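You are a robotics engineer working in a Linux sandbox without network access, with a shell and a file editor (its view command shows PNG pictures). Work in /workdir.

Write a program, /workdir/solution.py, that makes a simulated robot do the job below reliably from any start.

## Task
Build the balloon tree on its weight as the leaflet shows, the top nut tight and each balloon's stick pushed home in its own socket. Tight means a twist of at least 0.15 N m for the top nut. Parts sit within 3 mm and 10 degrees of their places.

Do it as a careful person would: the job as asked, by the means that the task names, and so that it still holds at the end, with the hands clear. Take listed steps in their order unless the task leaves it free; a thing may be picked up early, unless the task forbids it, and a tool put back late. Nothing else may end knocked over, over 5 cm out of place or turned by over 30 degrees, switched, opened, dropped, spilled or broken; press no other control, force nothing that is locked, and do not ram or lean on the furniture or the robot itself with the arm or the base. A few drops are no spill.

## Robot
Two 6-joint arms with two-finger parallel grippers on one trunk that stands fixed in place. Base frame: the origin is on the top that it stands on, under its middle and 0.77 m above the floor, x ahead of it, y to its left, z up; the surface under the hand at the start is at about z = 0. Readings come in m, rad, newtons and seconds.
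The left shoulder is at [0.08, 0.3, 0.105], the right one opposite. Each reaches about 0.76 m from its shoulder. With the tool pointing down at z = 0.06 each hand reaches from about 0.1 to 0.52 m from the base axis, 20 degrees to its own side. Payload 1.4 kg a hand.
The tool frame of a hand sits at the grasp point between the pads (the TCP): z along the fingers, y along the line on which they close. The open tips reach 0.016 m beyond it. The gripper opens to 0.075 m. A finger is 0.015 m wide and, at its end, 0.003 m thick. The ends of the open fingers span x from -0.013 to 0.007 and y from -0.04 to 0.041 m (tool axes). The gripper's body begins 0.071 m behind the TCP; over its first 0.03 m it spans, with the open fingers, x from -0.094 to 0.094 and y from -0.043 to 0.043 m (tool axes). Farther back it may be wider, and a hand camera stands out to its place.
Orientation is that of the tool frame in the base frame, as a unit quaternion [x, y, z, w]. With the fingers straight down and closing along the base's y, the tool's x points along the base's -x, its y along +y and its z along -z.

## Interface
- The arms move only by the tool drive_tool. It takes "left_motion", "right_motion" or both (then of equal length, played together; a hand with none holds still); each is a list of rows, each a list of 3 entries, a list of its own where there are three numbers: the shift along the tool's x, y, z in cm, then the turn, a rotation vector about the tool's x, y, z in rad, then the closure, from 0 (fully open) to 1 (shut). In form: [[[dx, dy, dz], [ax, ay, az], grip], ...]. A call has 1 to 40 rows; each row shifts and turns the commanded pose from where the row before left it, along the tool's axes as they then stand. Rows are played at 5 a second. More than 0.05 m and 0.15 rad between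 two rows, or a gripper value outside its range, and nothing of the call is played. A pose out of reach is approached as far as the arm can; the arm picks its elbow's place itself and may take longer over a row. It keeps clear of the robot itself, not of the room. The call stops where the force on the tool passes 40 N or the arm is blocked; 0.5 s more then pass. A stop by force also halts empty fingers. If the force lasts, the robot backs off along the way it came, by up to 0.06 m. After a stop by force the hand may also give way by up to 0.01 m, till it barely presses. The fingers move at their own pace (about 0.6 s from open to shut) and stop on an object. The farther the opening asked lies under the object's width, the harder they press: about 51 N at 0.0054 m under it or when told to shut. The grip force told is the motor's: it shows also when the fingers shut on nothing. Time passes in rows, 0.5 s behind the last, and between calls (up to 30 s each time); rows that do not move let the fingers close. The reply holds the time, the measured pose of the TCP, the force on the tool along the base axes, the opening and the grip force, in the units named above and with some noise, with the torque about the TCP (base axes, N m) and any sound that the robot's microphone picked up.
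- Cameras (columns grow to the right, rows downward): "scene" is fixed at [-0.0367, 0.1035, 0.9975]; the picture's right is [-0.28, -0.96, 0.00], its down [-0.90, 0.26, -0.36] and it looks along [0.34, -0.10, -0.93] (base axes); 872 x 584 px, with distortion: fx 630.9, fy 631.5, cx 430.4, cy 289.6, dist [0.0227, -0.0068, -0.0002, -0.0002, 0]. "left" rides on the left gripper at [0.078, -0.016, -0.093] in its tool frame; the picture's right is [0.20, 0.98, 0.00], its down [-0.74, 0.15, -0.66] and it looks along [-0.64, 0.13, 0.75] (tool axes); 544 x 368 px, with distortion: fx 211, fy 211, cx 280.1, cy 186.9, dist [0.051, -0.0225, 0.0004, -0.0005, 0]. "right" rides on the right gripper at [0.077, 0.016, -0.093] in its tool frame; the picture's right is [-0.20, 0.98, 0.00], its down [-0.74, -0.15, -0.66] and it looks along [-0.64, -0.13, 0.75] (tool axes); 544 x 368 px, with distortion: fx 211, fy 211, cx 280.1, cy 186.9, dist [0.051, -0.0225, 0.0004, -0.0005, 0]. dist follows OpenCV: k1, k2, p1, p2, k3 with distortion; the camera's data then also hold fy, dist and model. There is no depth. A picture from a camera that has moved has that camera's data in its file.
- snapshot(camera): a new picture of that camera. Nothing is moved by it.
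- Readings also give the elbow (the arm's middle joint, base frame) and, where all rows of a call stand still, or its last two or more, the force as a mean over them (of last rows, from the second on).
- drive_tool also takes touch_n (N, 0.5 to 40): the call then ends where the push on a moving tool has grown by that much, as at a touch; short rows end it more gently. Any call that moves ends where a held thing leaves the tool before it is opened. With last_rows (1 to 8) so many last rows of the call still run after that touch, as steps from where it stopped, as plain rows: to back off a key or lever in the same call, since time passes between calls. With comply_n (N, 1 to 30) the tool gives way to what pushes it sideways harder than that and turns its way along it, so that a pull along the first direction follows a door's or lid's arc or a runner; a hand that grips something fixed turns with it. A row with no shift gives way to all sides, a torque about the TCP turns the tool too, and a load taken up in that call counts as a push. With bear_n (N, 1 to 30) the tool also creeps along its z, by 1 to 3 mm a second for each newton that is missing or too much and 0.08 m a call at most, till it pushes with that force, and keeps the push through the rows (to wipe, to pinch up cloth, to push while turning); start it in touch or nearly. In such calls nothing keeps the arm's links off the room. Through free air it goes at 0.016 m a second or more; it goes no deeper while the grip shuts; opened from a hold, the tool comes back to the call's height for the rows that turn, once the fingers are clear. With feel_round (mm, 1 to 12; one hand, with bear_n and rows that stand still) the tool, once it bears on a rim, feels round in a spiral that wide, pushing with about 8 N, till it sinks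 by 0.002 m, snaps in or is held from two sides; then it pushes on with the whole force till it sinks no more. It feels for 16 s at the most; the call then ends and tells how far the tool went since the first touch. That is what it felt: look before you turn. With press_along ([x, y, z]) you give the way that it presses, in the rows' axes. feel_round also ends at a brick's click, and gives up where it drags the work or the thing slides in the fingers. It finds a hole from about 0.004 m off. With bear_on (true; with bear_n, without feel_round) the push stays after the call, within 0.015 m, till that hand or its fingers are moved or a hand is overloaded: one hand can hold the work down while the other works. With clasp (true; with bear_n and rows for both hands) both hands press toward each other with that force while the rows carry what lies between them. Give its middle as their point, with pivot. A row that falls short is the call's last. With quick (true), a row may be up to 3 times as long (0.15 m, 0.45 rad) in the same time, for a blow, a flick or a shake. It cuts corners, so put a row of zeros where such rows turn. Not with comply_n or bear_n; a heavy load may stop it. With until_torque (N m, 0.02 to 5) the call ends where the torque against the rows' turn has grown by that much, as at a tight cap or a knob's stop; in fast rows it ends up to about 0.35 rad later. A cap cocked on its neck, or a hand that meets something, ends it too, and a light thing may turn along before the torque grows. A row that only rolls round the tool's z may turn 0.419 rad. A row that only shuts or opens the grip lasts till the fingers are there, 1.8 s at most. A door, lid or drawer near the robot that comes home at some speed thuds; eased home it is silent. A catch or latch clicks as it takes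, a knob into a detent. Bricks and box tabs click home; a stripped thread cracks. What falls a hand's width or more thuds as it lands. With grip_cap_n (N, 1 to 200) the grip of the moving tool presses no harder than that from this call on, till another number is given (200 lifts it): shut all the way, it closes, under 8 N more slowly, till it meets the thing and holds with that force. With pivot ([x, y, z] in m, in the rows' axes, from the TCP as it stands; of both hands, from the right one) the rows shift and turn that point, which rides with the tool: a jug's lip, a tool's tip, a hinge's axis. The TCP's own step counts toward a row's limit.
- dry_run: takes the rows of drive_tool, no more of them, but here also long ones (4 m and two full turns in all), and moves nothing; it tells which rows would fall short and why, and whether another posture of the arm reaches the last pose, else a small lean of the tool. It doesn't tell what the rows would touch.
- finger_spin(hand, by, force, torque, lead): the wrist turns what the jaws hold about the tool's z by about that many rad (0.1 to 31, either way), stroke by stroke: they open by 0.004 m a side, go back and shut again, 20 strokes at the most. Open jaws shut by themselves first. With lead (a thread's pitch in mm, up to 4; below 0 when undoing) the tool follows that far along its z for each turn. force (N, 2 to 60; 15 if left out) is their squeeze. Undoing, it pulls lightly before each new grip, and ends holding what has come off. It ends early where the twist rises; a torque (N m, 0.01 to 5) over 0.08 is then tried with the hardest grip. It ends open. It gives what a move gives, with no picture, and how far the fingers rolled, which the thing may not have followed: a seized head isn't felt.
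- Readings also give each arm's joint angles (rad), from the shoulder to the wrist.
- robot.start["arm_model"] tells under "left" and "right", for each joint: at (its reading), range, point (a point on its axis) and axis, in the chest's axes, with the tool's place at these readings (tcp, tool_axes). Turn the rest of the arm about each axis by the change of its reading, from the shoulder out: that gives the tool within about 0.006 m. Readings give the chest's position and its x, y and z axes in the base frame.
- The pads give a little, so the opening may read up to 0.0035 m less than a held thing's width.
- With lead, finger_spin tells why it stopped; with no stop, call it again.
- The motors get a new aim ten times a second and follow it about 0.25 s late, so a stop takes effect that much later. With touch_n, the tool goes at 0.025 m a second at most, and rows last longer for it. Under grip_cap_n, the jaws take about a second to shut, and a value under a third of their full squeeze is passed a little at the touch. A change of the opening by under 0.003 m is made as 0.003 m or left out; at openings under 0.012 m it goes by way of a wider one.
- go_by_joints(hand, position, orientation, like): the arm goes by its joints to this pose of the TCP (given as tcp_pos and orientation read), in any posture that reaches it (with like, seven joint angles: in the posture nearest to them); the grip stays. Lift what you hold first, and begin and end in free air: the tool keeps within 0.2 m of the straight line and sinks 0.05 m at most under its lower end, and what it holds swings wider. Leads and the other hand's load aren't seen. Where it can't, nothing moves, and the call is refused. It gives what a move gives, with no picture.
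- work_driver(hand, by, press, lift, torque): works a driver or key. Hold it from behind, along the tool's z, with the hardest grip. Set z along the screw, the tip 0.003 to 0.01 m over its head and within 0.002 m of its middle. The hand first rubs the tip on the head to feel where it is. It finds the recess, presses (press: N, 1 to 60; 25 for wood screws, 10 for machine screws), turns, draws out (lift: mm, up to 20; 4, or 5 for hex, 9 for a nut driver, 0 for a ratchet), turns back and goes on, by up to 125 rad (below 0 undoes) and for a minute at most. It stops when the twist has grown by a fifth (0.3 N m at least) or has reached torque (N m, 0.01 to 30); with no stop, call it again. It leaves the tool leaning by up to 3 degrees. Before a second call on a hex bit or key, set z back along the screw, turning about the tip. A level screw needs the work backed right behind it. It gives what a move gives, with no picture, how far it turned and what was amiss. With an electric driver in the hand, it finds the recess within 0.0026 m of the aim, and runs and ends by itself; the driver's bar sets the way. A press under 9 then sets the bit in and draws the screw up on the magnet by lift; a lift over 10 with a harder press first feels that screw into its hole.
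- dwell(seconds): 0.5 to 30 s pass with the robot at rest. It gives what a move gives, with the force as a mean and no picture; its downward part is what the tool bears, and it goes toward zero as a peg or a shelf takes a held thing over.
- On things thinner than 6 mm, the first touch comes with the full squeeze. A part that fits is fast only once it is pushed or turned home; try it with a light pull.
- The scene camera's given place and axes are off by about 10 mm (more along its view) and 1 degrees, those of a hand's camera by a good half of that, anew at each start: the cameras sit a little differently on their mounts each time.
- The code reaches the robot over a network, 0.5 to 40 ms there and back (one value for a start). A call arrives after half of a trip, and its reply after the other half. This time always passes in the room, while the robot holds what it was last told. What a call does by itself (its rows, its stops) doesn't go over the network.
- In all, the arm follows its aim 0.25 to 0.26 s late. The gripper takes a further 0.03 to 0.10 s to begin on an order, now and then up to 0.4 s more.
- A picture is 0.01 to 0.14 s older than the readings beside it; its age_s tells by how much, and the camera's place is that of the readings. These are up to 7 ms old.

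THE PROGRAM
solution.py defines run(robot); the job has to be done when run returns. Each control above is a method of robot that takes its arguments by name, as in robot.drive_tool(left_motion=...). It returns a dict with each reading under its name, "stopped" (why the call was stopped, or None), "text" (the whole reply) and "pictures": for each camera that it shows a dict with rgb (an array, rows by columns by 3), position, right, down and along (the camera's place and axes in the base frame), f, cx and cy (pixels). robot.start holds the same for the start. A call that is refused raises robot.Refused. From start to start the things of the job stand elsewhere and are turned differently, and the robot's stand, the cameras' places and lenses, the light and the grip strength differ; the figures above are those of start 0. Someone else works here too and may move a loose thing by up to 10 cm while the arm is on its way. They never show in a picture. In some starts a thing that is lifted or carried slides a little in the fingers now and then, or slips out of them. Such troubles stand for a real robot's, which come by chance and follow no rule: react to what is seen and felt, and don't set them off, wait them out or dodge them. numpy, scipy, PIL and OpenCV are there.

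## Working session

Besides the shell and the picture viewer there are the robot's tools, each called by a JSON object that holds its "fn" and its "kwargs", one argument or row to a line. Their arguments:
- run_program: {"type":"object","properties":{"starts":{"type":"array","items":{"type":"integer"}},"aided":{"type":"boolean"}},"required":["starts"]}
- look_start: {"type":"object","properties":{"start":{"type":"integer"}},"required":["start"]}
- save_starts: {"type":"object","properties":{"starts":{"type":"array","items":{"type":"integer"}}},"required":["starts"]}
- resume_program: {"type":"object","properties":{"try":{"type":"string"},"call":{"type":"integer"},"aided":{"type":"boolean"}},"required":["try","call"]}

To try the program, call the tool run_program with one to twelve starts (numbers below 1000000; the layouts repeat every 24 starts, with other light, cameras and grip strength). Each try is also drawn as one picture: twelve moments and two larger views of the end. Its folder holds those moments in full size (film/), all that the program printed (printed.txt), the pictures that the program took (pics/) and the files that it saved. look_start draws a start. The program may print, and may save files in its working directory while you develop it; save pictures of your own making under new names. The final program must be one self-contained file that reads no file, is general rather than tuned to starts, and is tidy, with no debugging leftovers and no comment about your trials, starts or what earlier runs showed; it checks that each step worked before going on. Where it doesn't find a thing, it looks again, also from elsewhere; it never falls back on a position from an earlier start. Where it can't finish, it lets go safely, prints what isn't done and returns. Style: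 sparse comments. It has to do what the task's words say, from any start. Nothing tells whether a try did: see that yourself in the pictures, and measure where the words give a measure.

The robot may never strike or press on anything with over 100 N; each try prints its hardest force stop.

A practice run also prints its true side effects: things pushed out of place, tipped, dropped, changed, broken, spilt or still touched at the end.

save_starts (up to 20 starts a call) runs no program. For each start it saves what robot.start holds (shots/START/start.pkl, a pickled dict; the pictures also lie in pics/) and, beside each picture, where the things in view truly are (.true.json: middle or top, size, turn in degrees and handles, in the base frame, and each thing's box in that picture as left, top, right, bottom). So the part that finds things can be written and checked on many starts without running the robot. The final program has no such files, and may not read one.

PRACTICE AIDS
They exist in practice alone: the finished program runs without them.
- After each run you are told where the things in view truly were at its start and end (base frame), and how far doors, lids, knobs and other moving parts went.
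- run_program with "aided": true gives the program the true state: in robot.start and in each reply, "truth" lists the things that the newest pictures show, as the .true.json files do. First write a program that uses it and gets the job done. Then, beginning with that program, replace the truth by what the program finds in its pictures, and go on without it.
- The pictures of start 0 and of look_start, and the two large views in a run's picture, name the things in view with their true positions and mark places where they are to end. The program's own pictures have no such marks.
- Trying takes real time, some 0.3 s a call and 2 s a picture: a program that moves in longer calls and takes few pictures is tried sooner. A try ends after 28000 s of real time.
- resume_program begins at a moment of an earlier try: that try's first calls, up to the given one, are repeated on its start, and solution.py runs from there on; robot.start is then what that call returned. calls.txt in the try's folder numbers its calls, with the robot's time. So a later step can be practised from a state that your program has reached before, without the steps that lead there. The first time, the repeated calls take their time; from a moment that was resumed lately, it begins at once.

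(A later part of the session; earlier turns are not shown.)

```bash
cd /workdir && cat src/d_sight.py src/e_world.py
```

```text
# ---------------------------------------------------------------- pictures

HANDS = ('left', 'right')


def camera_pose(picture):
    return pose(frame(picture['along'], picture['right']), picture['position'])


class Shot:
    """One picture; C is the camera's pose and bodies are the (shape, pose) pairs of the robot."""

    def __init__(self, camera, picture, stance):
        self.camera, self.stance = camera, stance
        self.rgb = np.ascontiguousarray(picture['rgb'][..., :3], np.uint8)
        self.gain, self.codes = np.float32([1, 1, 1]) / 255, None
        self.f = np.array([picture['f'], picture.get('fy', picture['f'])])
        self.centre = np.array([picture['cx'], picture['cy']])
        self.k = np.array(picture.get('dist', np.zeros(5)), float)
        self.size = np.array(self.rgb.shape[1::-1])
        self.C, self.bodies = camera_pose(picture), []
        self.slack = np.zeros(12)

    def project(self, P):
        """Pixels, depths and whether the points lie within the picture."""
        Q = (P - self.C[:3, 3]) @ self.C[:3, :3]
        depth = np.maximum(Q[..., 2], 1e-4)
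        x, y = Q[..., 0] / depth, Q[..., 1] / depth
        r2 = x * x + y * y
        r = np.minimum(r2, 2.8)
        k1, k2, p1, p2, k3 = self.k
        scale = 1 + r * (k1 + r * (k2 + r * k3))
        uv = np.stack([x * scale + 2 * p1 * x * y + p2 * (r + 2 * x * x),
                       y * scale + 2 * p2 * x * y + p1 * (r + 2 * y * y)], -1) * self.f + self.centre
        return uv, depth, (depth > 0.015) & (r2 < 2.8) & ((uv > 2) & (uv < self.size - 3)).all(-1)

    def colours(self, uv):
        flat = np.clip(uv, -9, 9999).reshape(-1, 2).astype(np.float32)
        rows = np.zeros((len(flat) // 1024 + 1, 1024, 2), np.float32)
        rows.reshape(-1, 2)[:len(flat)] = flat
        out = cv2.remap(self.rgb, rows, None, cv2.INTER_LINEAR, borderMode=cv2.BORDER_REPLICATE)
        return out.reshape(-1, 3)[:len(flat)].reshape(uv.shape[:-1] + (3,)) * self.gain

    def blank(self, bodies, afresh=False):
        """Mark the pixels that the bodies cover as telling nothing."""
        if afresh or self.codes is None:
            self.codes = colour_code(self.rgb * self.gain)
            bodies = self.bodies + bodies
        for shape, T in bodies:
            for *_, corners in shape.solids:
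                uv, depth, _ = self.project(apply(T, corners))
                if depth.min() > 0.01:
                    hull = cv2.convexHull(np.clip(uv, -5000, 5000).round().astype(np.int32))
                    cv2.fillConvexPoly(self.codes, hull, -1)
                    cv2.polylines(self.codes, [hull], True, -1, 3)

    def look_up(self, P):
        """Colour codes at the points; -1 where they can't be seen."""
        uv, _, inside = self.project(P)
        u, v = np.moveaxis((uv * inside[..., None] + 0.5).astype(np.int32), -1, 0)
        return np.where(inside, self.codes[v, u], -1)

    def hidden(self, P, bodies):
        out = np.zeros(len(P), bool)
        for shape, T in bodies:
            R, p = T[:3, :3], T[:3, 3]
            i = np.flatnonzero(~out)
            out[i] = shape.hides((self.C[:3, 3] - p) @ R, (P[i] - p) @ R)
        return out

    def in_front(self, shape, T, bodies):
        """Those bodies that might hide part of the shape."""
        if not bodies:
            return []
        eye = self.C[:3, 3]
        to = apply(T, shape.middle) - eye
        others = np.array([apply(B, s.middle) for s, B in bodies]) - eye
        radii = np.array([s.radius for s, _ in bodies])
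        spread = np.arcsin(np.minimum(radii / norm(others), 1)) + np.arcsin(min(shape.radius / norm(to), 1))
        near = ((angle(others, to) < spread) | (norm(others) < radii)) & (norm(others) - radii < norm(to) + shape.radius)
        return [b for b, k in zip(bodies, near) if k]


class Edges:
    """The visible edges of one shape in one shot, and where the picture has them."""

    def __init__(self, shot, shape, T, bodies, spacing=2.5):
        self.shot, self.shape = shot, shape
        eye = (shot.C[:3, 3] - T[:3, 3]) @ T[:3, :3]
        i, outward, rim = shape.contour(eye)
        P = apply(T, shape.P[i])
        uv, depth, inside = shot.project(P)
        along = shot.project(P + shape.T[i] @ T[:3, :3].T * 1e-4)[0] - uv
        pixels = norm(along) * 1e4 * shape.length[i]
        keep = inside & (np.diff(np.r_[0, np.cumsum(np.minimum(pixels / spacing, 1)) // 1]) > 0)
        keep[keep] = ~shape.hides(eye, shape.P[i[keep]])
        keep[keep] = ~shot.hidden(P[keep], shot.in_front(shape, T, bodies))
        self.i, self.rim = i[keep], rim[keep]
        aside = shot.project(P[keep] + outward[keep] @ T[:3, :3].T * 1e-4)[0] - uv[keep]
        self.side = np.sign(along[keep, 0] * aside[:, 1] - along[keep, 1] * aside[:, 0] + 1e-12)
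        self.count = len(self.i)

    def place(self, T):
        """Project the samples; W tells how far each moves across its edge for a twist of the shape."""
        shot, shape = self.shot, self.shape
        P = apply(T, shape.P[self.i])
        moved, depth, _ = shot.project(P + 1e-5 * np.vstack([np.zeros(3), np.eye(3)])[:, None])
        self.uv, self.scale = moved[0], shot.f[0] / depth[0]
        J = (moved[1:] - moved[0]) * 1e5
        along = unit(np.einsum('nk,knc->nc', shape.T[self.i] @ T[:3, :3].T, J))
        self.normal = np.c_[-along[:, 1], along[:, 0]] * self.side[:, None]
        g = np.einsum('knc,nc->nk', J, self.normal)
        self.W = np.hstack([g, np.cross(P, g)])
        arms = P - np.average(P, 0, shape.slop[self.i] ** 2)
        self.bent = np.cross(arms, g) / np.sqrt(np.average(norm(arms) ** 2, 0, shape.slop[self.i] ** 2) + 1e-6)

    def search(self, reach):
        """Look across each edge, up to reach pixels, for the step in colour that suits it best."""
        shape, n = self.shape, self.count
        reach = np.clip(reach + 2 * shape.slop[self.i] * self.scale, 2, 40)
        step = np.maximum(reach / 16, 0.5)
        half = int(np.ceil((reach / step).max())) + 6
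        t = np.arange(-half, half + 1) * step[:, None]
        line = self.uv[:, None] + t[..., None] * self.normal[:, None]
        beside = self.normal[:, None, ::-1] * [0.9, -0.9]
        rgb = self.shot.colours(np.stack([line - beside, line, line + beside])).mean(0)
        paint = PAINT_TABLE[shape.paint[self.i, None], colour_code(rgb)]
        slope = np.sqrt(np.sum((rgb[:, 2:] - rgb[:, :-2]) ** 2, -1))
        slope = (slope[:, :-2] + 2 * slope[:, 1:-1] + slope[:, 2:]) / 4
        a, b, c = slope[:, 3:-5], slope[:, 4:-4], slope[:, 5:-3]
        sums = np.cumsum(np.c_[np.zeros(n), paint], 1)
        mean = (sums[:, 4:] - sums[:, :-4]) / 4
        inner, outer = mean[:, :-9], mean[:, 9:]
        suits = np.where(self.rim[:, None], (0.15 + inner) * (1.1 - 0.7 * outer), 0.1 + 0.4 * (inner + outer))
        t = t[:, 6:-6]
        score = ((b >= a) & (b > c)) * b * b / (b * b + 0.05 ** 2) * suits * np.exp(-2 * (t / reach[:, None]) ** 2)
        score[np.abs(t) > reach[:, None]] = 0
        k = (np.arange(n), score.argmax(1))
        a, b, c = a[k], b[k], c[k]
        self.r = t[k] + step * np.clip((a - c) / np.minimum(2 * (a - 2 * b + c), -1e-9), -0.5, 0.5)
        self.strength = b * b / (b * b + 0.05 ** 2) * np.minimum(suits[k] / 0.5, 1) * (score[k] > 0)
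        self.trust = self.strength * score[k] / (score.sum(1) + 1e-9)
        self.sigma = np.sqrt(0.45 ** 2 + (shape.slop[self.i] * self.scale) ** 2 + (0.1 * reach) ** 2)

    def equations(self, wobble=8e-5):
        """Normal equations for a twist of the shape, allowing for bloom and for model error."""
        w = self.trust / self.sigma ** 2 / (1 + (self.r / (1.5 * self.sigma)) ** 2) ** 1.5
        w *= min(1, (60 / max(self.trust.sum(), 1)) ** 0.5) * 0.6
        slop = np.maximum(0.8 * self.shape.slop[self.i, None], wobble)
        J = np.c_[self.W, self.rim * (0.3 + 0.3 * self.shape.slop[self.i] * self.scale), self.W[:, :3] * slop, self.bent * slop]
        H, b = J.T @ (J * w[:, None]), J.T @ (w * self.r)
        K = H[:6, 6:] @ np.linalg.inv(H[6:, 6:] + np.eye(7))
        return H[:6, :6] - K @ H[6:, :6], b[:6] - K @ b[6:]

    def agreement(self):
        """The share of the edges that the picture bears out."""
        return np.sum(self.strength * np.exp(-0.25 * (self.r / self.sigma) ** 2)) / max(self.count, 1)


def adjoint(T):
    """Maps a twist in the axes of T to a twist about the base's origin."""
    R, p = T[:3, :3], T[:3, 3]
    return np.block([[R, np.cross(p, R.T).T], [np.zeros((3, 3)), R]])


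# ---------------------------------------------------------------- estimate of robot and things

LINK_MASS = ((0, (0, 0, 0)), (1.3, (0, 0, 0.14)), (1.0, (-0.055, 0, 0.125)), (0.45, (-0.05, 0, 0.05)),
             (0.35, (0, 0, 0.005)), (0.65, (-0.035, 0, -0.08)))
JOINT_AXIS = (2, 1, 1, 1, 0, 2)
FLEX = np.array([0.0006, 0.0014, 0.005, 0.014, 0.013])
BACKLASH = np.array([0.0036, 0.0006, 0.0005, 0.0007, 0.0017, 0.002])


def read_joints(hand, reading):
    """The joint angles, made finer by the reading of the tool's pose."""
    q = np.delete(reading[hand + '_joint angles'], 2)
    T = fk(hand, q)
    R = Rotation.from_quat(reading[hand + '_orientation']).as_matrix()
    weight = np.repeat([7.0, 1.0], 3)
    J = jacobian(hand, q) * weight[:, None]
    miss = np.r_[reading[hand + '_tcp_pos'] - T[:3, 3], rlog(R @ T[:3, :3].T)] * weight
    return q + np.linalg.solve(J.T @ J + np.eye(6), J.T @ miss)


def joint_twists(hand, frames):
    axes = np.array([F[:3, k] for F, k in zip(frames, JOINT_AXIS)])
    if hand == 'left':
        axes *= np.array([-1, 1, 1, 1, -1, -1])[:, None]
    points = np.array([F[:3, 3] for F in frames[:5] + frames[4:5]])
    return np.vstack([np.cross(points, axes).T, axes.T])


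def gravity_torque(hand, q):
    frames = links(hand, q)
    loads = [np.r_[0, 0, -9.81 * m, np.cross(apply(F, c), [0, 0, -9.81 * m])] for F, (m, c) in zip(frames, LINK_MASS)]
    return np.sum(np.cumsum(loads[::-1], 0)[::-1] * joint_twists(hand, frames).T, 1)


def finger_poses(tool, gap):
    return [tool @ side @ pose(None, [0, gap / 2, 0]) for side in (np.eye(4), MIRROR)]


class Stance:
    """One arm's readings: joint angles, the way each joint last went, and the opening."""

    def __init__(self, hand, q, way, gap):
        self.q, self.way, self.gap = np.array(q), np.array(way), gap
        self.terms = np.hstack([np.eye(6), np.eye(6), np.diag(gravity_torque(hand, q))[:, 1:], -np.diag(way)])


class Thing:
    def __init__(self, kind, T, at):
        self.kind, self.shape, self.T, self.at = kind, SHAPES[kind], T, at
        self.parent, self.seen, self.agreement, self.worth, self.sure = None, 0, 0, 0, False


class World:
    """A Gaussian estimate of the arms' errors, the cameras' places and the things' poses."""

    DRIFT = 0.001
    PLAY = 0.0006

    def __init__(self, start):
        self.cov, self.things = np.zeros((0, 0)), []
        self.mount, self.mount_at, self.error, self.error_at, self.foot, self.foot_at = {}, {}, {}, {}, {}, {}
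        for hand in HANDS:
            tool = pose(Rotation.from_quat(start[hand + '_orientation']).as_matrix(), start[hand + '_tcp_pos'])
            self.mount[hand] = inv(tool) @ camera_pose(start['pictures'][hand])
            self.mount_at[hand] = self.grow([0.004, 0.004, 0.007] + [0.008] * 3)
            self.error[hand] = np.r_[np.zeros(12), FLEX, BACKLASH]
            self.error_at[hand] = self.grow(np.r_[0.013, 0.009, 0.009, [0.038] * 3, [0] * 6, 0.7 * FLEX, 0.4 * BACKLASH])
            self.foot[hand] = links(hand, np.zeros(6))[0] @ pose(ry(-0.019))
            self.foot_at[hand] = self.grow([0.012, 0.004, 0.004, 0.005, 0.012, 0.002])
        self.mount['scene'] = camera_pose(start['pictures']['scene'])
        self.mount_at['scene'] = self.grow([0.01, 0.01, 0.02] + [0.02] * 3)
        # The errors go together so that the fingertips lie within some millimetres of their readings.
        frames = self.frames({hand: Stance(hand, read_joints(hand, start), np.zeros(6), 0) for hand in HANDS})
        J = np.vstack([(adjoint(inv(frames[hand][0][-1])) @ frames[hand][1])[:3, :-12] for hand in HANDS])
        self.cov -= self.cov @ J.T @ np.linalg.solve(J @ self.cov @ J.T + 0.004 ** 2 * np.eye(6), J @ self.cov)

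    def grow(self, sigma):
        n = len(self.cov)
        self.cov = np.pad(self.cov, (0, len(sigma)))
        self.cov[n:, n:] = np.diag(np.square(sigma))
        return slice(n, len(self.cov))

    def add(self, kind, T, sigma):
        self.things.append(Thing(kind, T, self.grow(sigma)))
        return self.things[-1]

    def reset(self, thing, parent, T, cov):
        """Forget what was known of the thing's pose."""
        thing.parent, thing.T = parent, T
        self.cov[thing.at, :] = self.cov[:, thing.at] = 0
        self.cov[thing.at, thing.at] = cov

    def loosen(self, thing, cov):
        self.cov[thing.at, thing.at] += cov

    def wander(self, hand, distance):
        """The part of an arm's error that no model catches changes as the posture does."""
        keep, at = np.exp(-distance ** 2), np.arange(6, 12) + self.error_at[hand].start
        self.error[hand][6:12] *= keep
        self.cov[at] *= keep
        self.cov[:, at] *= keep
        self.cov[at, at] += self.DRIFT ** 2 * (1 - keep ** 2)

    def stand(self, hand):
        """Takes poses from the arm's own frame to where they truly are."""
        return self.foot[hand] @ mirrored(hand, pose(None, -BASE))

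    def true_q(self, hand, stance):
        return stance.q + stance.terms @ self.error[hand]

    def frames(self, stances, slack=np.zeros(12)):
        """Link frames of both arms, and how the tools move with the unknowns (the last 12 are play)."""
        out = {None: ([np.eye(4)], np.zeros((6, len(self.cov) + 12)))}
        for k, hand in enumerate(HANDS):
            frames = list(self.stand(hand) @ links(hand, self.true_q(hand, stances[hand]) + slack[6 * k:6 * k + 6]))
            A = np.zeros((6, len(self.cov) + 12))
            A[:, self.foot_at[hand]] = adjoint(self.foot[hand])
            J = joint_twists(hand, frames)
            A[:, self.error_at[hand]] = J @ stances[hand].terms
            A[:, len(self.cov) + 6 * k:][:, :6] = J
            out[hand] = frames, A
        return out

    def locate(self, thing, frames):
        if isinstance(thing.parent, Thing):
            P, A = self.locate(thing.parent, frames)
        else:
            P, A = frames[thing.parent][0][-1], frames[thing.parent][1]
        T, A = P @ thing.T, A.copy()
        A[:, thing.at] += adjoint(T)
        return T, A

    def attach(self, thing, parent, stances):
        """Let the thing ride on a hand or on another thing from now on (None: it stays put)."""
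        frames, n = self.frames(stances), len(self.cov)
        T, before = self.locate(thing, frames)
        thing.parent, thing.T = parent, np.eye(4)
        thing.T = inv(self.locate(thing, frames)[0]) @ T
        F = np.eye(n)
        F[thing.at] += (adjoint(inv(T)) @ (before - self.locate(thing, frames)[1]))[:, :n]
        self.cov = F @ self.cov @ F.T

    def aim(self, shot):
        frames = self.frames(shot.stance, shot.slack)
        (*_, tool), A = frames[shot.camera if shot.camera in HANDS else None]
        shot.C, A = tool @ self.mount[shot.camera], A.copy()
        A[:, self.mount_at[shot.camera]] += adjoint(shot.C)
        shot.bodies, shot.fingers = [], []
        for hand in HANDS:
            arm = frames[hand][0]
            pads = finger_poses(arm[5], shot.stance[hand].gap)
            shot.bodies += [(FINGER, T) for T in pads] + [(PALM, arm[5])]
            shot.bodies += list(zip(LINKS, arm))[:5 if hand == shot.camera else 6]
            if hand == shot.camera:
                shot.fingers = pads
        return frames, A

    def memo(self):
        return self.cov.copy(), dict(self.mount), dict(self.error), dict(self.foot), [thing.T for thing in self.things]

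    def recall(self, memo):
        self.cov, self.mount, self.error, self.foot = (part.copy() for part in memo[:4])
        for thing, T in zip(self.things, memo[4]):
            thing.T = T

    def nudge(self, dx):
        for camera, at in self.mount_at.items():
            self.mount[camera] = self.mount[camera] @ twist(dx[at])
        for hand, at in self.error_at.items():
            self.error[hand] = self.error[hand] + dx[at]
            self.foot[hand] = self.foot[hand] @ twist(dx[self.foot_at[hand]])
        for thing in self.things:
            thing.T = thing.T @ twist(dx[thing.at])

    def absorb(self, shots, things, play=PLAY, rounds=7, fingers=False, reach=36):
        """Fit the estimate to the edges of the things in the shots."""
        n = len(self.cov)
        x, cov, play_cov = np.zeros(n), self.cov, np.eye(12) * play ** 2
        edges, first = {}, {}
        for shot in shots:
            shot.slack = np.zeros(12)
        for turn in range(rounds):
            H, b, backs = np.zeros((n, n)), np.zeros(n), []
            for shot in shots:
                frames, camera = self.aim(shot)
                placed = {thing: self.locate(thing, frames) for thing in self.things}
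                targets = [(thing, thing.shape) + placed[thing] for thing in things]
                if fingers:
                    targets += [(k, FINGER, T, frames[shot.camera][1]) for k, T in enumerate(shot.fingers)]
                Hs, bs = np.zeros((n + 12, n + 12)), np.zeros(n + 12)
                for key, shape, T, A in targets:
                    if turn % 3 == 0:
                        bodies = shot.bodies + [(other.shape, at[0]) for other, at in placed.items()]
                        edges[shot, key] = Edges(shot, shape, T, [body for body in bodies if body[1] is not T])
                    e = edges[shot, key]
                    if e.count < 6:
                        continue
                    A = A - camera
                    e.place(T)
                    if (shot, key) not in first:
                        first[shot, key] = A[:, :n] @ self.cov @ A[:, :n].T + A[:, n:] @ play_cov @ A[:, n:].T
                    spread = np.sqrt(np.sum(e.W @ first[shot, key] * e.W, 1))
                    e.search(1.5 + np.minimum(3 * spread, reach) * max(0, 1 - turn / (rounds - 1.5)) ** 2)
                    H6, b6 = e.equations()
                    Hs += A.T @ H6 @ A
                    bs += A.T @ b6
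                K = np.linalg.inv(Hs[n:, n:] + np.eye(12) / play ** 2)
                rest = bs[n:] - shot.slack / play ** 2
                H += Hs[:n, :n] - Hs[:n, n:] @ K @ Hs[n:, :n]
                b += bs[:n] - Hs[:n, n:] @ K @ rest
                backs.append((K @ rest, K @ Hs[n:, :n]))
            cov = np.linalg.solve(np.eye(n) + self.cov @ H, self.cov)
            dx = cov @ (b + H @ x) - x
            x += dx
            self.nudge(dx)
            for shot, (own, linked) in zip(shots, backs):
                shot.slack = shot.slack + own - linked @ dx
        self.cov = (cov + cov.T) / 2
        for shot in shots:
            self.aim(shot)
        return {key: e for key, e in edges.items() if e.count >= 6}
```

```bash
cd /workdir && cat src/m_build.py src/n_run.py
```

```text
# ---------------------------------------------------------------- building the tree

SEATED_ON = np.diag(np.square([0.0005, 0.0005, 0.002, 0.02, 0.02, 0.05]))
STROKE = 1.7
PATIENCE = 50


class Builder(Planner):

    def __init__(self, robot):
        super().__init__(robot)
        self.stood = self.tight = self.done = False
        self.handovers = 0

    def stand_weight(self):
        """Drag the weight by its rod to where the tree can be built."""
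        weight, goal = self.weight, self.best_stand()
        parts = [(thing.shape, thing.T) for thing in self.tree() if thing is not weight]
        free = [g for g in grasps('weight') for B in [tool_beads('left', g.opening)]
                if clearance_of(apply(g.G, B[:, :3]), B[:, 3], parts) > 0.003]
        for _ in range(5):
            W, options = weight.T, []
            if not free or not differ('weight', W, goal, 0.008, 0.07):
                break
            for share in (1, 0.8, 0.6, 0.45, 0.3):
                way = [blend(W, goal, s) for s in np.linspace(0, share, 6)]

                def dragging(T, G, grasp):
                    return taking(T, G, grasp)[:3] + [(at @ G, grasp.opening, 0.008) for at in way[1:]] + [
                        (backed(way[-1] @ G, grasp.approach - 0.015), grasp.opening, 0.008)]

                options = [(ease - 3 * grasp.spot[2, 3], hand, grasp) for hand in HANDS for grasp, ease in eases(rated(
                    self.room(hand, (OTHER[hand], weight)), W[None], free, dragging)).items()]
                if options:
                    break
            if not options:
                break
            _, hand, grasp = max(options, key=lambda option: option[0])
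            self.make_room(hand, [at @ grasp.G for at in way])
            self.take(hand, weight, grasp, W)
            try:
                self.glide(hand, way[-1] @ inv(weight.T), 0.004, force=4 * EZ, about=weight.T)
            finally:
                self.release(hand, grasp.opening)
                T = pose(rz(heading(weight.T[:3, 0])), apply(weight.T, grasp.spot[:3, 3]) * [1, 1, 0])
                self.world.reset(weight, None, T, np.diag(np.square([0.005, 0.005, 0, 0, 0, 0.06])))
            self.retreat(hand, grasp.approach)
            self.look([hand, 'scene'])
        self.stood = True

    def offset(self, thing, place, S, aside=np.zeros(3)):
        """How far the thing's lower end lies beside its way in, and how far above its seat."""
        D = inv(self.site(place) @ S) @ self.where(thing)
        bottom = thing.shape.corners[:, 2].min()
        return norm((apply(D, [0, 0, bottom]) - aside)[:2]), D[2, 3]

    def measure(self, hand, place, S, afresh):
        """See the held thing over its place from two sides; gives the cameras that go on watching."""
        thing, other, room = self.held(hand), OTHER[hand], self.room(hand)
        seat, grasp, stubby = self.site(place) @ S, self.holding(hand), thing.kind == 'bow'
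        keep_off = [(thing.shape, seat)] + [body for tool, _, _ in place.putting(seat, grasp.G, grasp) for body in arm_bodies(
            room.stand @ links(hand, room.solve(tool)[0]), grasp.opening)]
        point = apply(raised(seat, place.depth + HOVER / 2 + stubby * PEG / 2), [0, 0, thing.shape.corners[:, 2].min()])
        shots = []
        for _ in range(2 + afresh):
            if self.observe(other, point, [shot.C[:3, 3] for shot in shots], keep_off, axis=seat[:3, 2], level=stubby):
                shots.append(self.snap(other))
        self.world.loosen(self.weight, NUDGED)
        self.check_load(hand, [hand], shots)
        return HANDS if shots else [hand]

    def line_up(self, hand, place, S, cameras):
        """Bring the thing to just over its place."""
        thing = self.held(hand)
        tip = [0, 0, thing.shape.corners[:, 2].min()]
        for attempt, up in enumerate((0.004, 0.003, 0.003)):
            goal = raised(self.site(place) @ S, place.depth + up)
            if attempt == 0:
                self.glide(hand, goal @ inv(thing.T), 0.004)
            self.servo(hand, goal @ inv(thing.T), apply(thing.T, tip), goal[:3, 2], 0.0007, 0.016, 5)
            if thing in self.look(cameras, [thing]):
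                raise Setback('the %s is not in the fingers as it was' % thing.kind)
            if self.offset(thing, place, S)[0] < 0.0007:
                break

    def feel_in(self, hand, place, S, mouth):
        """Enter a mouth in short steps. Where they meet its rim, the thing is lifted off and aimed anew, in a widening spiral."""
        thing, seat = self.held(hand), self.site(place) @ S
        tip, aside, misses, rise, before = apply(thing.T, [0, 0, thing.shape.corners[:, 2].min()]), np.zeros(3), 0, 0, 0
        for _ in range(22):
            beside, height = self.offset(thing, place, S, aside)
            if beside > 0.005 or height < max(mouth - 0.006, place.rest + 0.0012):
                return beside < 0.005
            stalled = rise < 0 and before - 0.001 < height < mouth + 0.002
            misses += stalled and beside < 0.0009
            aside = rz(2.4 * misses) @ EX * 0.0005 * np.sqrt(max(misses - 1, 0))
            if stalled and (beside > 0.0009 or misses % 3 == 0):
                rise = 0.002
            else:
                rise = -0.003 if beside < 0.0009 or height < mouth + 0.0005 else 0
            self.servo(hand, seat @ pose(None, aside + EZ * (height + rise)) @ inv(thing.T), tip, seat[:3, 2], 0, 0.016, 1, 1)
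            before = height
        return False

    def sink(self, hand, place, S, up, jiggles):
        """Lower the thing along its way to so far above its seat, jiggling it if it catches."""
        thing, seat = self.held(hand), self.site(place) @ S
        self.glide(hand, raised(seat, up - 0.001) @ inv(thing.T), 0.002 if up > place.depth - 0.02 else 0.005)
        for reach in (0.001, 0.0016, 0.0022)[:jiggles]:
            height = self.offset(thing, place, S)[1]
            if height < up + 0.003:
                break
            a = np.arange(1, 21) * PI / 5
            shifts = np.c_[np.cos(a), np.sin(a), 0 * a] * (reach * np.minimum(np.minimum(a, a[-1] - a) / 1.5, 1))[:, None]
            path = raised(seat, height - 0.006) @ pose(rz(30 * reach * np.sin(0.75 * a)), shifts) @ inv(thing.T)
            self.follow(hand, self.room(hand).solve(path)[0])
            self.glide(hand, raised(seat, max(up - 0.001, height - 0.012)) @ inv(thing.T), 0.002)
        return self.offset(thing, place, S)[1] < up + 0.003

    def slide_home(self, hand, place, S, cameras):
        thing = self.held(hand)
        mouths = (place.depth, place.depth - (ROD_TOP - SHOULDER))[:1 + (thing.kind == 'sleeve')]
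        if not all(self.feel_in(hand, place, S, mouth) for mouth in mouths):
            return False
        for up in sorted({max(place.depth - down, place.rest) for down in (0.018, 1)}, reverse=True):
            if not self.sink(hand, place, S, up, 3 if thing.kind in ON_ROD else 1):
                return False
        if place is not TOP_NUT:
            seat = self.site(place) @ S
            self.glide(hand, raised(seat, -0.002) @ inv(thing.T), force=-4 * seat[:3, 2])
            self.play(hand, [self.arms[hand].q])
        self.world.loosen(self.weight, NUDGED)
        self.check_load(hand, cameras)
        beside, height = self.offset(thing, place, S)
        return beside < 0.003 and -0.004 < height - place.rest < (0.0025 if thing.kind in BALLOONS else 0.0022)

    def put(self, hand, place):
        thing, grasp = self.held(hand), self.holding(hand)
        T = self.put_options(hand, place, [grasp], leeway=0.003)[grasp][1]
        S, tools = inv(self.site(place)) @ T, [stage[0] for stage in place.putting(T, grasp.G, grasp)]
        self.make_room(hand, tools)
        self.reach(hand, tools[2])
        for attempt in range(3):
            cameras = self.measure(hand, place, S, attempt > 0)
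            before, grasp = grasp, self.holding(hand)
            turned = norm(rlog((before.G @ thing.T)[:3, :3]))
            if turned > 0.3 or not self.put_options(hand, place, [grasp], leeway=0.005):
                raise Setback('the %s has slid in the fingers' % thing.kind)
            seated = False
            try:
                self.line_up(hand, place, S, cameras)
                seated = self.slide_home(hand, place, S, cameras)
            finally:
                if not seated:
                    self.glide(hand, raised(self.site(place) @ S, place.depth + HOVER) @ inv(thing.T), 0.004)
                    self.world.loosen(self.weight, 4 * NUDGED)
            if seated:
                break
        else:
            self.shunned[hand].append(tools[0])
            thing.sure = False
            raise Setback('the %s does not go in' % place.name)
        seat = inv(self.weight.T) @ raised(self.site(place) @ (S if thing.kind in SUNK else np.eye(4)), place.rest)
        self.release(hand, grasp.width + 0.008)
        self.world.reset(thing, self.weight, seat, SEATED_ON)
        self.placed[place] = thing
        self.retreat(hand, 0.03)
        self.world.loosen(self.weight, NUDGED)
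        self.look(cameras, [thing])

    def turn_nut(self, hand, tilt, roll):
        """Roll the hand about the nut; gives the twist that the wrist reads at the end."""
        here = over_nut(hand, self.weight.T, np.zeros(1), tilt)[0]
        start = heading(here[:3, :3].T @ self.tool(hand)[:3, 0])
        tools = over_nut(hand, self.weight.T, np.linspace(start, roll, int(abs(roll - start) / 0.12) + 2)[1:], tilt)
        reading = self.follow(hand, self.room(hand).solve(tools)[0])
        if reading['stopped'] or norm(self.tool(hand)[:3, 0] - tools[-1, :3, 0]) > 0.4:
            raise Setback('the %s hand was held up at the nut' % hand)
        return reading[hand + '_wrist_torque'][2]

    def tighten(self, hand, idle):
        """Wind the arm up against the nut; true if the nut bears the twist."""
        arm = self.arms[hand]
        self.set_gap(hand, 0, grip_cap_n=40)
        step, borne = np.linalg.solve(jacobian(hand, self.posture(hand)), [0, 0, 0, 0, 0, -0.02]), []
        for _ in range(16):
            borne.append(self.play(hand, [arm.aim + step])[hand + '_wrist_torque'][2] - idle)
            if len(borne) > 1 and min(borne[-2:]) > 0.24:
                break
        self.play(hand, [arm.q])
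        return min(borne[-2:]) > 0.24

    def screwing_stance(self):
        """The hand that turns the nut, its tilt, and where the other one holds the weight down meanwhile."""
        nut, W, rolls = self.placed[TOP_NUT], self.weight.T, np.linspace(-STROKE, STROKE + 0.3, 9)
        rooms = {hand: self.room(hand, (OTHER[hand], nut), 0.04) for hand in HANDS}
        for gap, tilt, hand in product((0.022, 0.012), np.arange(0, 0.16, 0.02), HANDS):
            room, other = rooms[hand], rooms[OTHER[hand]]
            stroke, margin = room.solve(over_nut(hand, W, rolls, tilt))
            if margin.min() > 0.02 and room.clearance(stroke).min() > 0:
                sweep = [body for q in stroke for body in arm_bodies(room.stand @ links(hand, q), 0.04)]
                for G in self.brace_poses(other.hand, self.where(nut)[:3, 3], sweep)[:60]:
                    at = other.solve(W @ G)[0]
                    if all(min(room.apart(q, other, at), other.apart(at, room, q)) > gap for q in stroke):
                        return hand, tilt, G
        raise Setback('the nut cannot be turned here')

    def screw_nut(self):
        nut, (hand, tilt, G) = self.placed[TOP_NUT], self.screwing_stance()
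        other, above = OTHER[hand], shifted(over_nut(hand, self.weight.T, np.zeros(1), tilt + 0.2)[0], 0.035 * EZ)
        self.travel(hand, PARK)
        try:
            self.brace(other, G, 12)
            self.set_free_gap(hand, 0.04)
            self.reach(hand, above)
            self.look([hand])
            self.glide(hand, over_nut(hand, self.weight.T, np.zeros(1), tilt)[0], 0.004)
            self.tight = self.run_nut(hand, tilt)
        finally:
            self.set_gap(hand, 0.04, grip_cap_n=200)
            self.lean(other, np.zeros(3))
            if not self.tight:
                self.shunned[other] += [self.tool(other)] * 2
        self.turn_nut(hand, tilt, 0)
        self.glide(hand, above)
        self.glide(other, shifted(self.tool(other), 0.012 * EZ))
        self.retreat(other, 0.03)
        for thing in self.parts(SOCKETS):
            self.world.loosen(thing, np.diag(np.square([0, 0, 0, 0, 0, 0.06])))
        self.world.loosen(nut, SEATED_ON)
        self.look(HANDS)
        self.tight &= self.offset(nut, TOP_NUT, np.eye(4))[1] < 0.003
        if not self.tight:
            raise Setback('the nut is not tight')

    def run_nut(self, hand, tilt):
        """Screw the nut down stroke by stroke, with a grip that slips before the thread is overloaded."""
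        nut, idle = self.placed[TOP_NUT], [0.1]
        for _ in range(20):
            self.turn_nut(hand, tilt, -STROKE)
            self.servo(hand, over_nut(hand, self.weight.T, np.array([-STROKE]), tilt)[0], within=0.001, tries=2)
            if abs(self.set_gap(hand, 0, grip_cap_n=20) - 0.025) > 0.003:
                raise Setback('the fingers did not shut on the nut')
            for roll in np.linspace(-STROKE, STROKE, 2 if nut.T[2, 3] > TOP_NUT.T[2, 3] + 0.003 else 5)[1:]:
                twist_read = self.turn_nut(hand, tilt, roll)
                if twist_read < np.median(idle) + 0.08:
                    idle.append(twist_read)
                elif self.tighten(hand, np.median(idle)):
                    nut.T = pose(nut.T[:3, :3], TOP_NUT.T[:3, 3])
                    return True
                else:
                    break
            self.set_gap(hand, 0.04)
            nut.T = shifted(nut.T, -min(0.0006, nut.T[2, 3] - TOP_NUT.T[2, 3]) * EZ)
        return False

    def inspect(self, place):
        """Look closely at a part of the tree; if it isn't in its place, it counts as missing."""
        thing, shots = self.placed[place], []
        for _ in range(2):
            shots += self.close_up(apply(self.where(thing), heart_of(thing.kind)), shots)
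        self.world.loosen(self.weight, NUDGED)
        self.world.loosen(thing, np.diag(np.square([0.001, 0.001, 0.003, 0.04, 0.04, 0.3])))
        if thing in self.heed(self.study(shots, [thing])):
            del self.placed[place]
            self.lose(thing)
            raise Setback('the %s is not in its place' % place.name)
        thing.sure = True

    def look_over(self):
        shots = []
        for hand in HANDS:
            if self.observe(hand, apply(self.weight.T, [0, 0, 0.13]), [shot.C[:3, 3] for shot in shots]):
                shots.append(self.snap(hand))
            self.travel(hand, PARK)
        self.heed(self.study(shots + [self.snap('scene')], []))
        self.done = all(thing.sure for thing in self.placed.values())

    def set_aside(self, wanted, part, hand, grasp, T):
        if not part.sure:
            return self.examine(part)
        self.fetch(hand, part, grasp, T)
        self.set_down(hand, [(WEIGHT_ROOM, pose(None, thing.T[:3, 3] * [1, 1, 0])) for thing in [self.weight, *wanted]])

    def advance(self):
        """Do the next thing that the leaflet asks for."""
        held = [thing for thing in self.parts() if thing.parent in HANDS]
        if not held:
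            self.handovers = 0
            self.look(['scene'])
            for slab in (self.block, self.board):
                if not slab.sure:
                    self.locate(slab)
            for place, thing in self.placed.items():
                if not thing.sure:
                    return self.inspect(place)
        if not self.stood and not held:
            return self.stand_weight()
        if TOP_NUT in self.placed and not self.tight:
            return self.screw_nut()
        places = self.open_places()
        if not places:
            return self.look_over()
        things = held or [thing for thing in self.parts({place.kind for place in places}) if thing.parent is None]
        if not things:
            raise Setback('the %s cannot be found' % places[0].name)
        unsure = [thing for thing in things if not thing.sure and not held]
        if unsure:
            return self.examine(unsure[0])
        plan = self.handovers < 5 and self.choose(places, things, EFFORTS[:2])
        obstacle = not plan and not held and self.in_the_way(places, things)
        if obstacle:
            return self.set_aside(things, *obstacle)
        plan = plan or self.handovers < 5 and self.choose(places, things, EFFORTS[2:])
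        awkward = not plan and not held and (self.any_take(things, 0.002) or self.any_take(things, 0.004))
        if awkward:
            return self.set_aside(things, *awkward)
        if not plan:
            things[0].sure = False
            raise Setback('no way was found to bring the %s in' % ' or the '.join(place.name for place in places))
        place, thing, hand, grasp, T, handover = plan
        if not held:
            self.fetch(hand, thing, grasp, T)
        elif handover:
            self.handovers += 1
            self.hand_over(hand, *handover)
        else:
            self.put(hand, place)

    def recover(self):
        """After a setback: unload the arms, and find out how things stand."""
        for hand in HANDS:
            self.relax(hand)
            if self.held(hand) and self.arms[hand].gap < 0.002:
                self.lose(self.held(hand))
        if self.locate(self.weight):
            self.stood = False
        for hand in HANDS:
            if self.held(hand) and not self.held(hand).sure:
                self.set_down(hand)
        if self.missing() and not any(map(self.held, HANDS)):
            self.take_stock()

    def build(self):
        troubled, patience, placed = False, PATIENCE, 0
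        while not self.done and patience > 0:
            try:
                if troubled:
                    self.recover()
                troubled, patience = False, patience - 1
                self.advance()
            except (Setback, self.robot.Refused) as trouble:
                print('Setback:', trouble)
                troubled, patience = True, patience - 3
            if len(self.placed) > placed:
                patience, placed = PATIENCE, len(self.placed)

    def stand_down(self):
        """Lay down what is held, and take the hands away."""
        for hand in HANDS:
            try:
                if self.held(hand):
                    self.set_down(hand)
                self.travel(hand, PARK)
            except (Setback, self.robot.Refused) as trouble:
                print('Setback:', trouble)

    def undone(self):
        return [place.name for place in PLACES if place not in self.placed] + ['tightening of the nut'] * (not self.tight)


def run(robot):
    job = Builder(robot)
    try:
        job.survey()
    except (Setback, robot.Refused) as trouble:
        print('Setback:', trouble)
    else:
        job.build()
    job.stand_down()
    print('Not done: %s.' % ', '.join(job.undone()) if job.undone() else 'The balloon tree is built.')
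```

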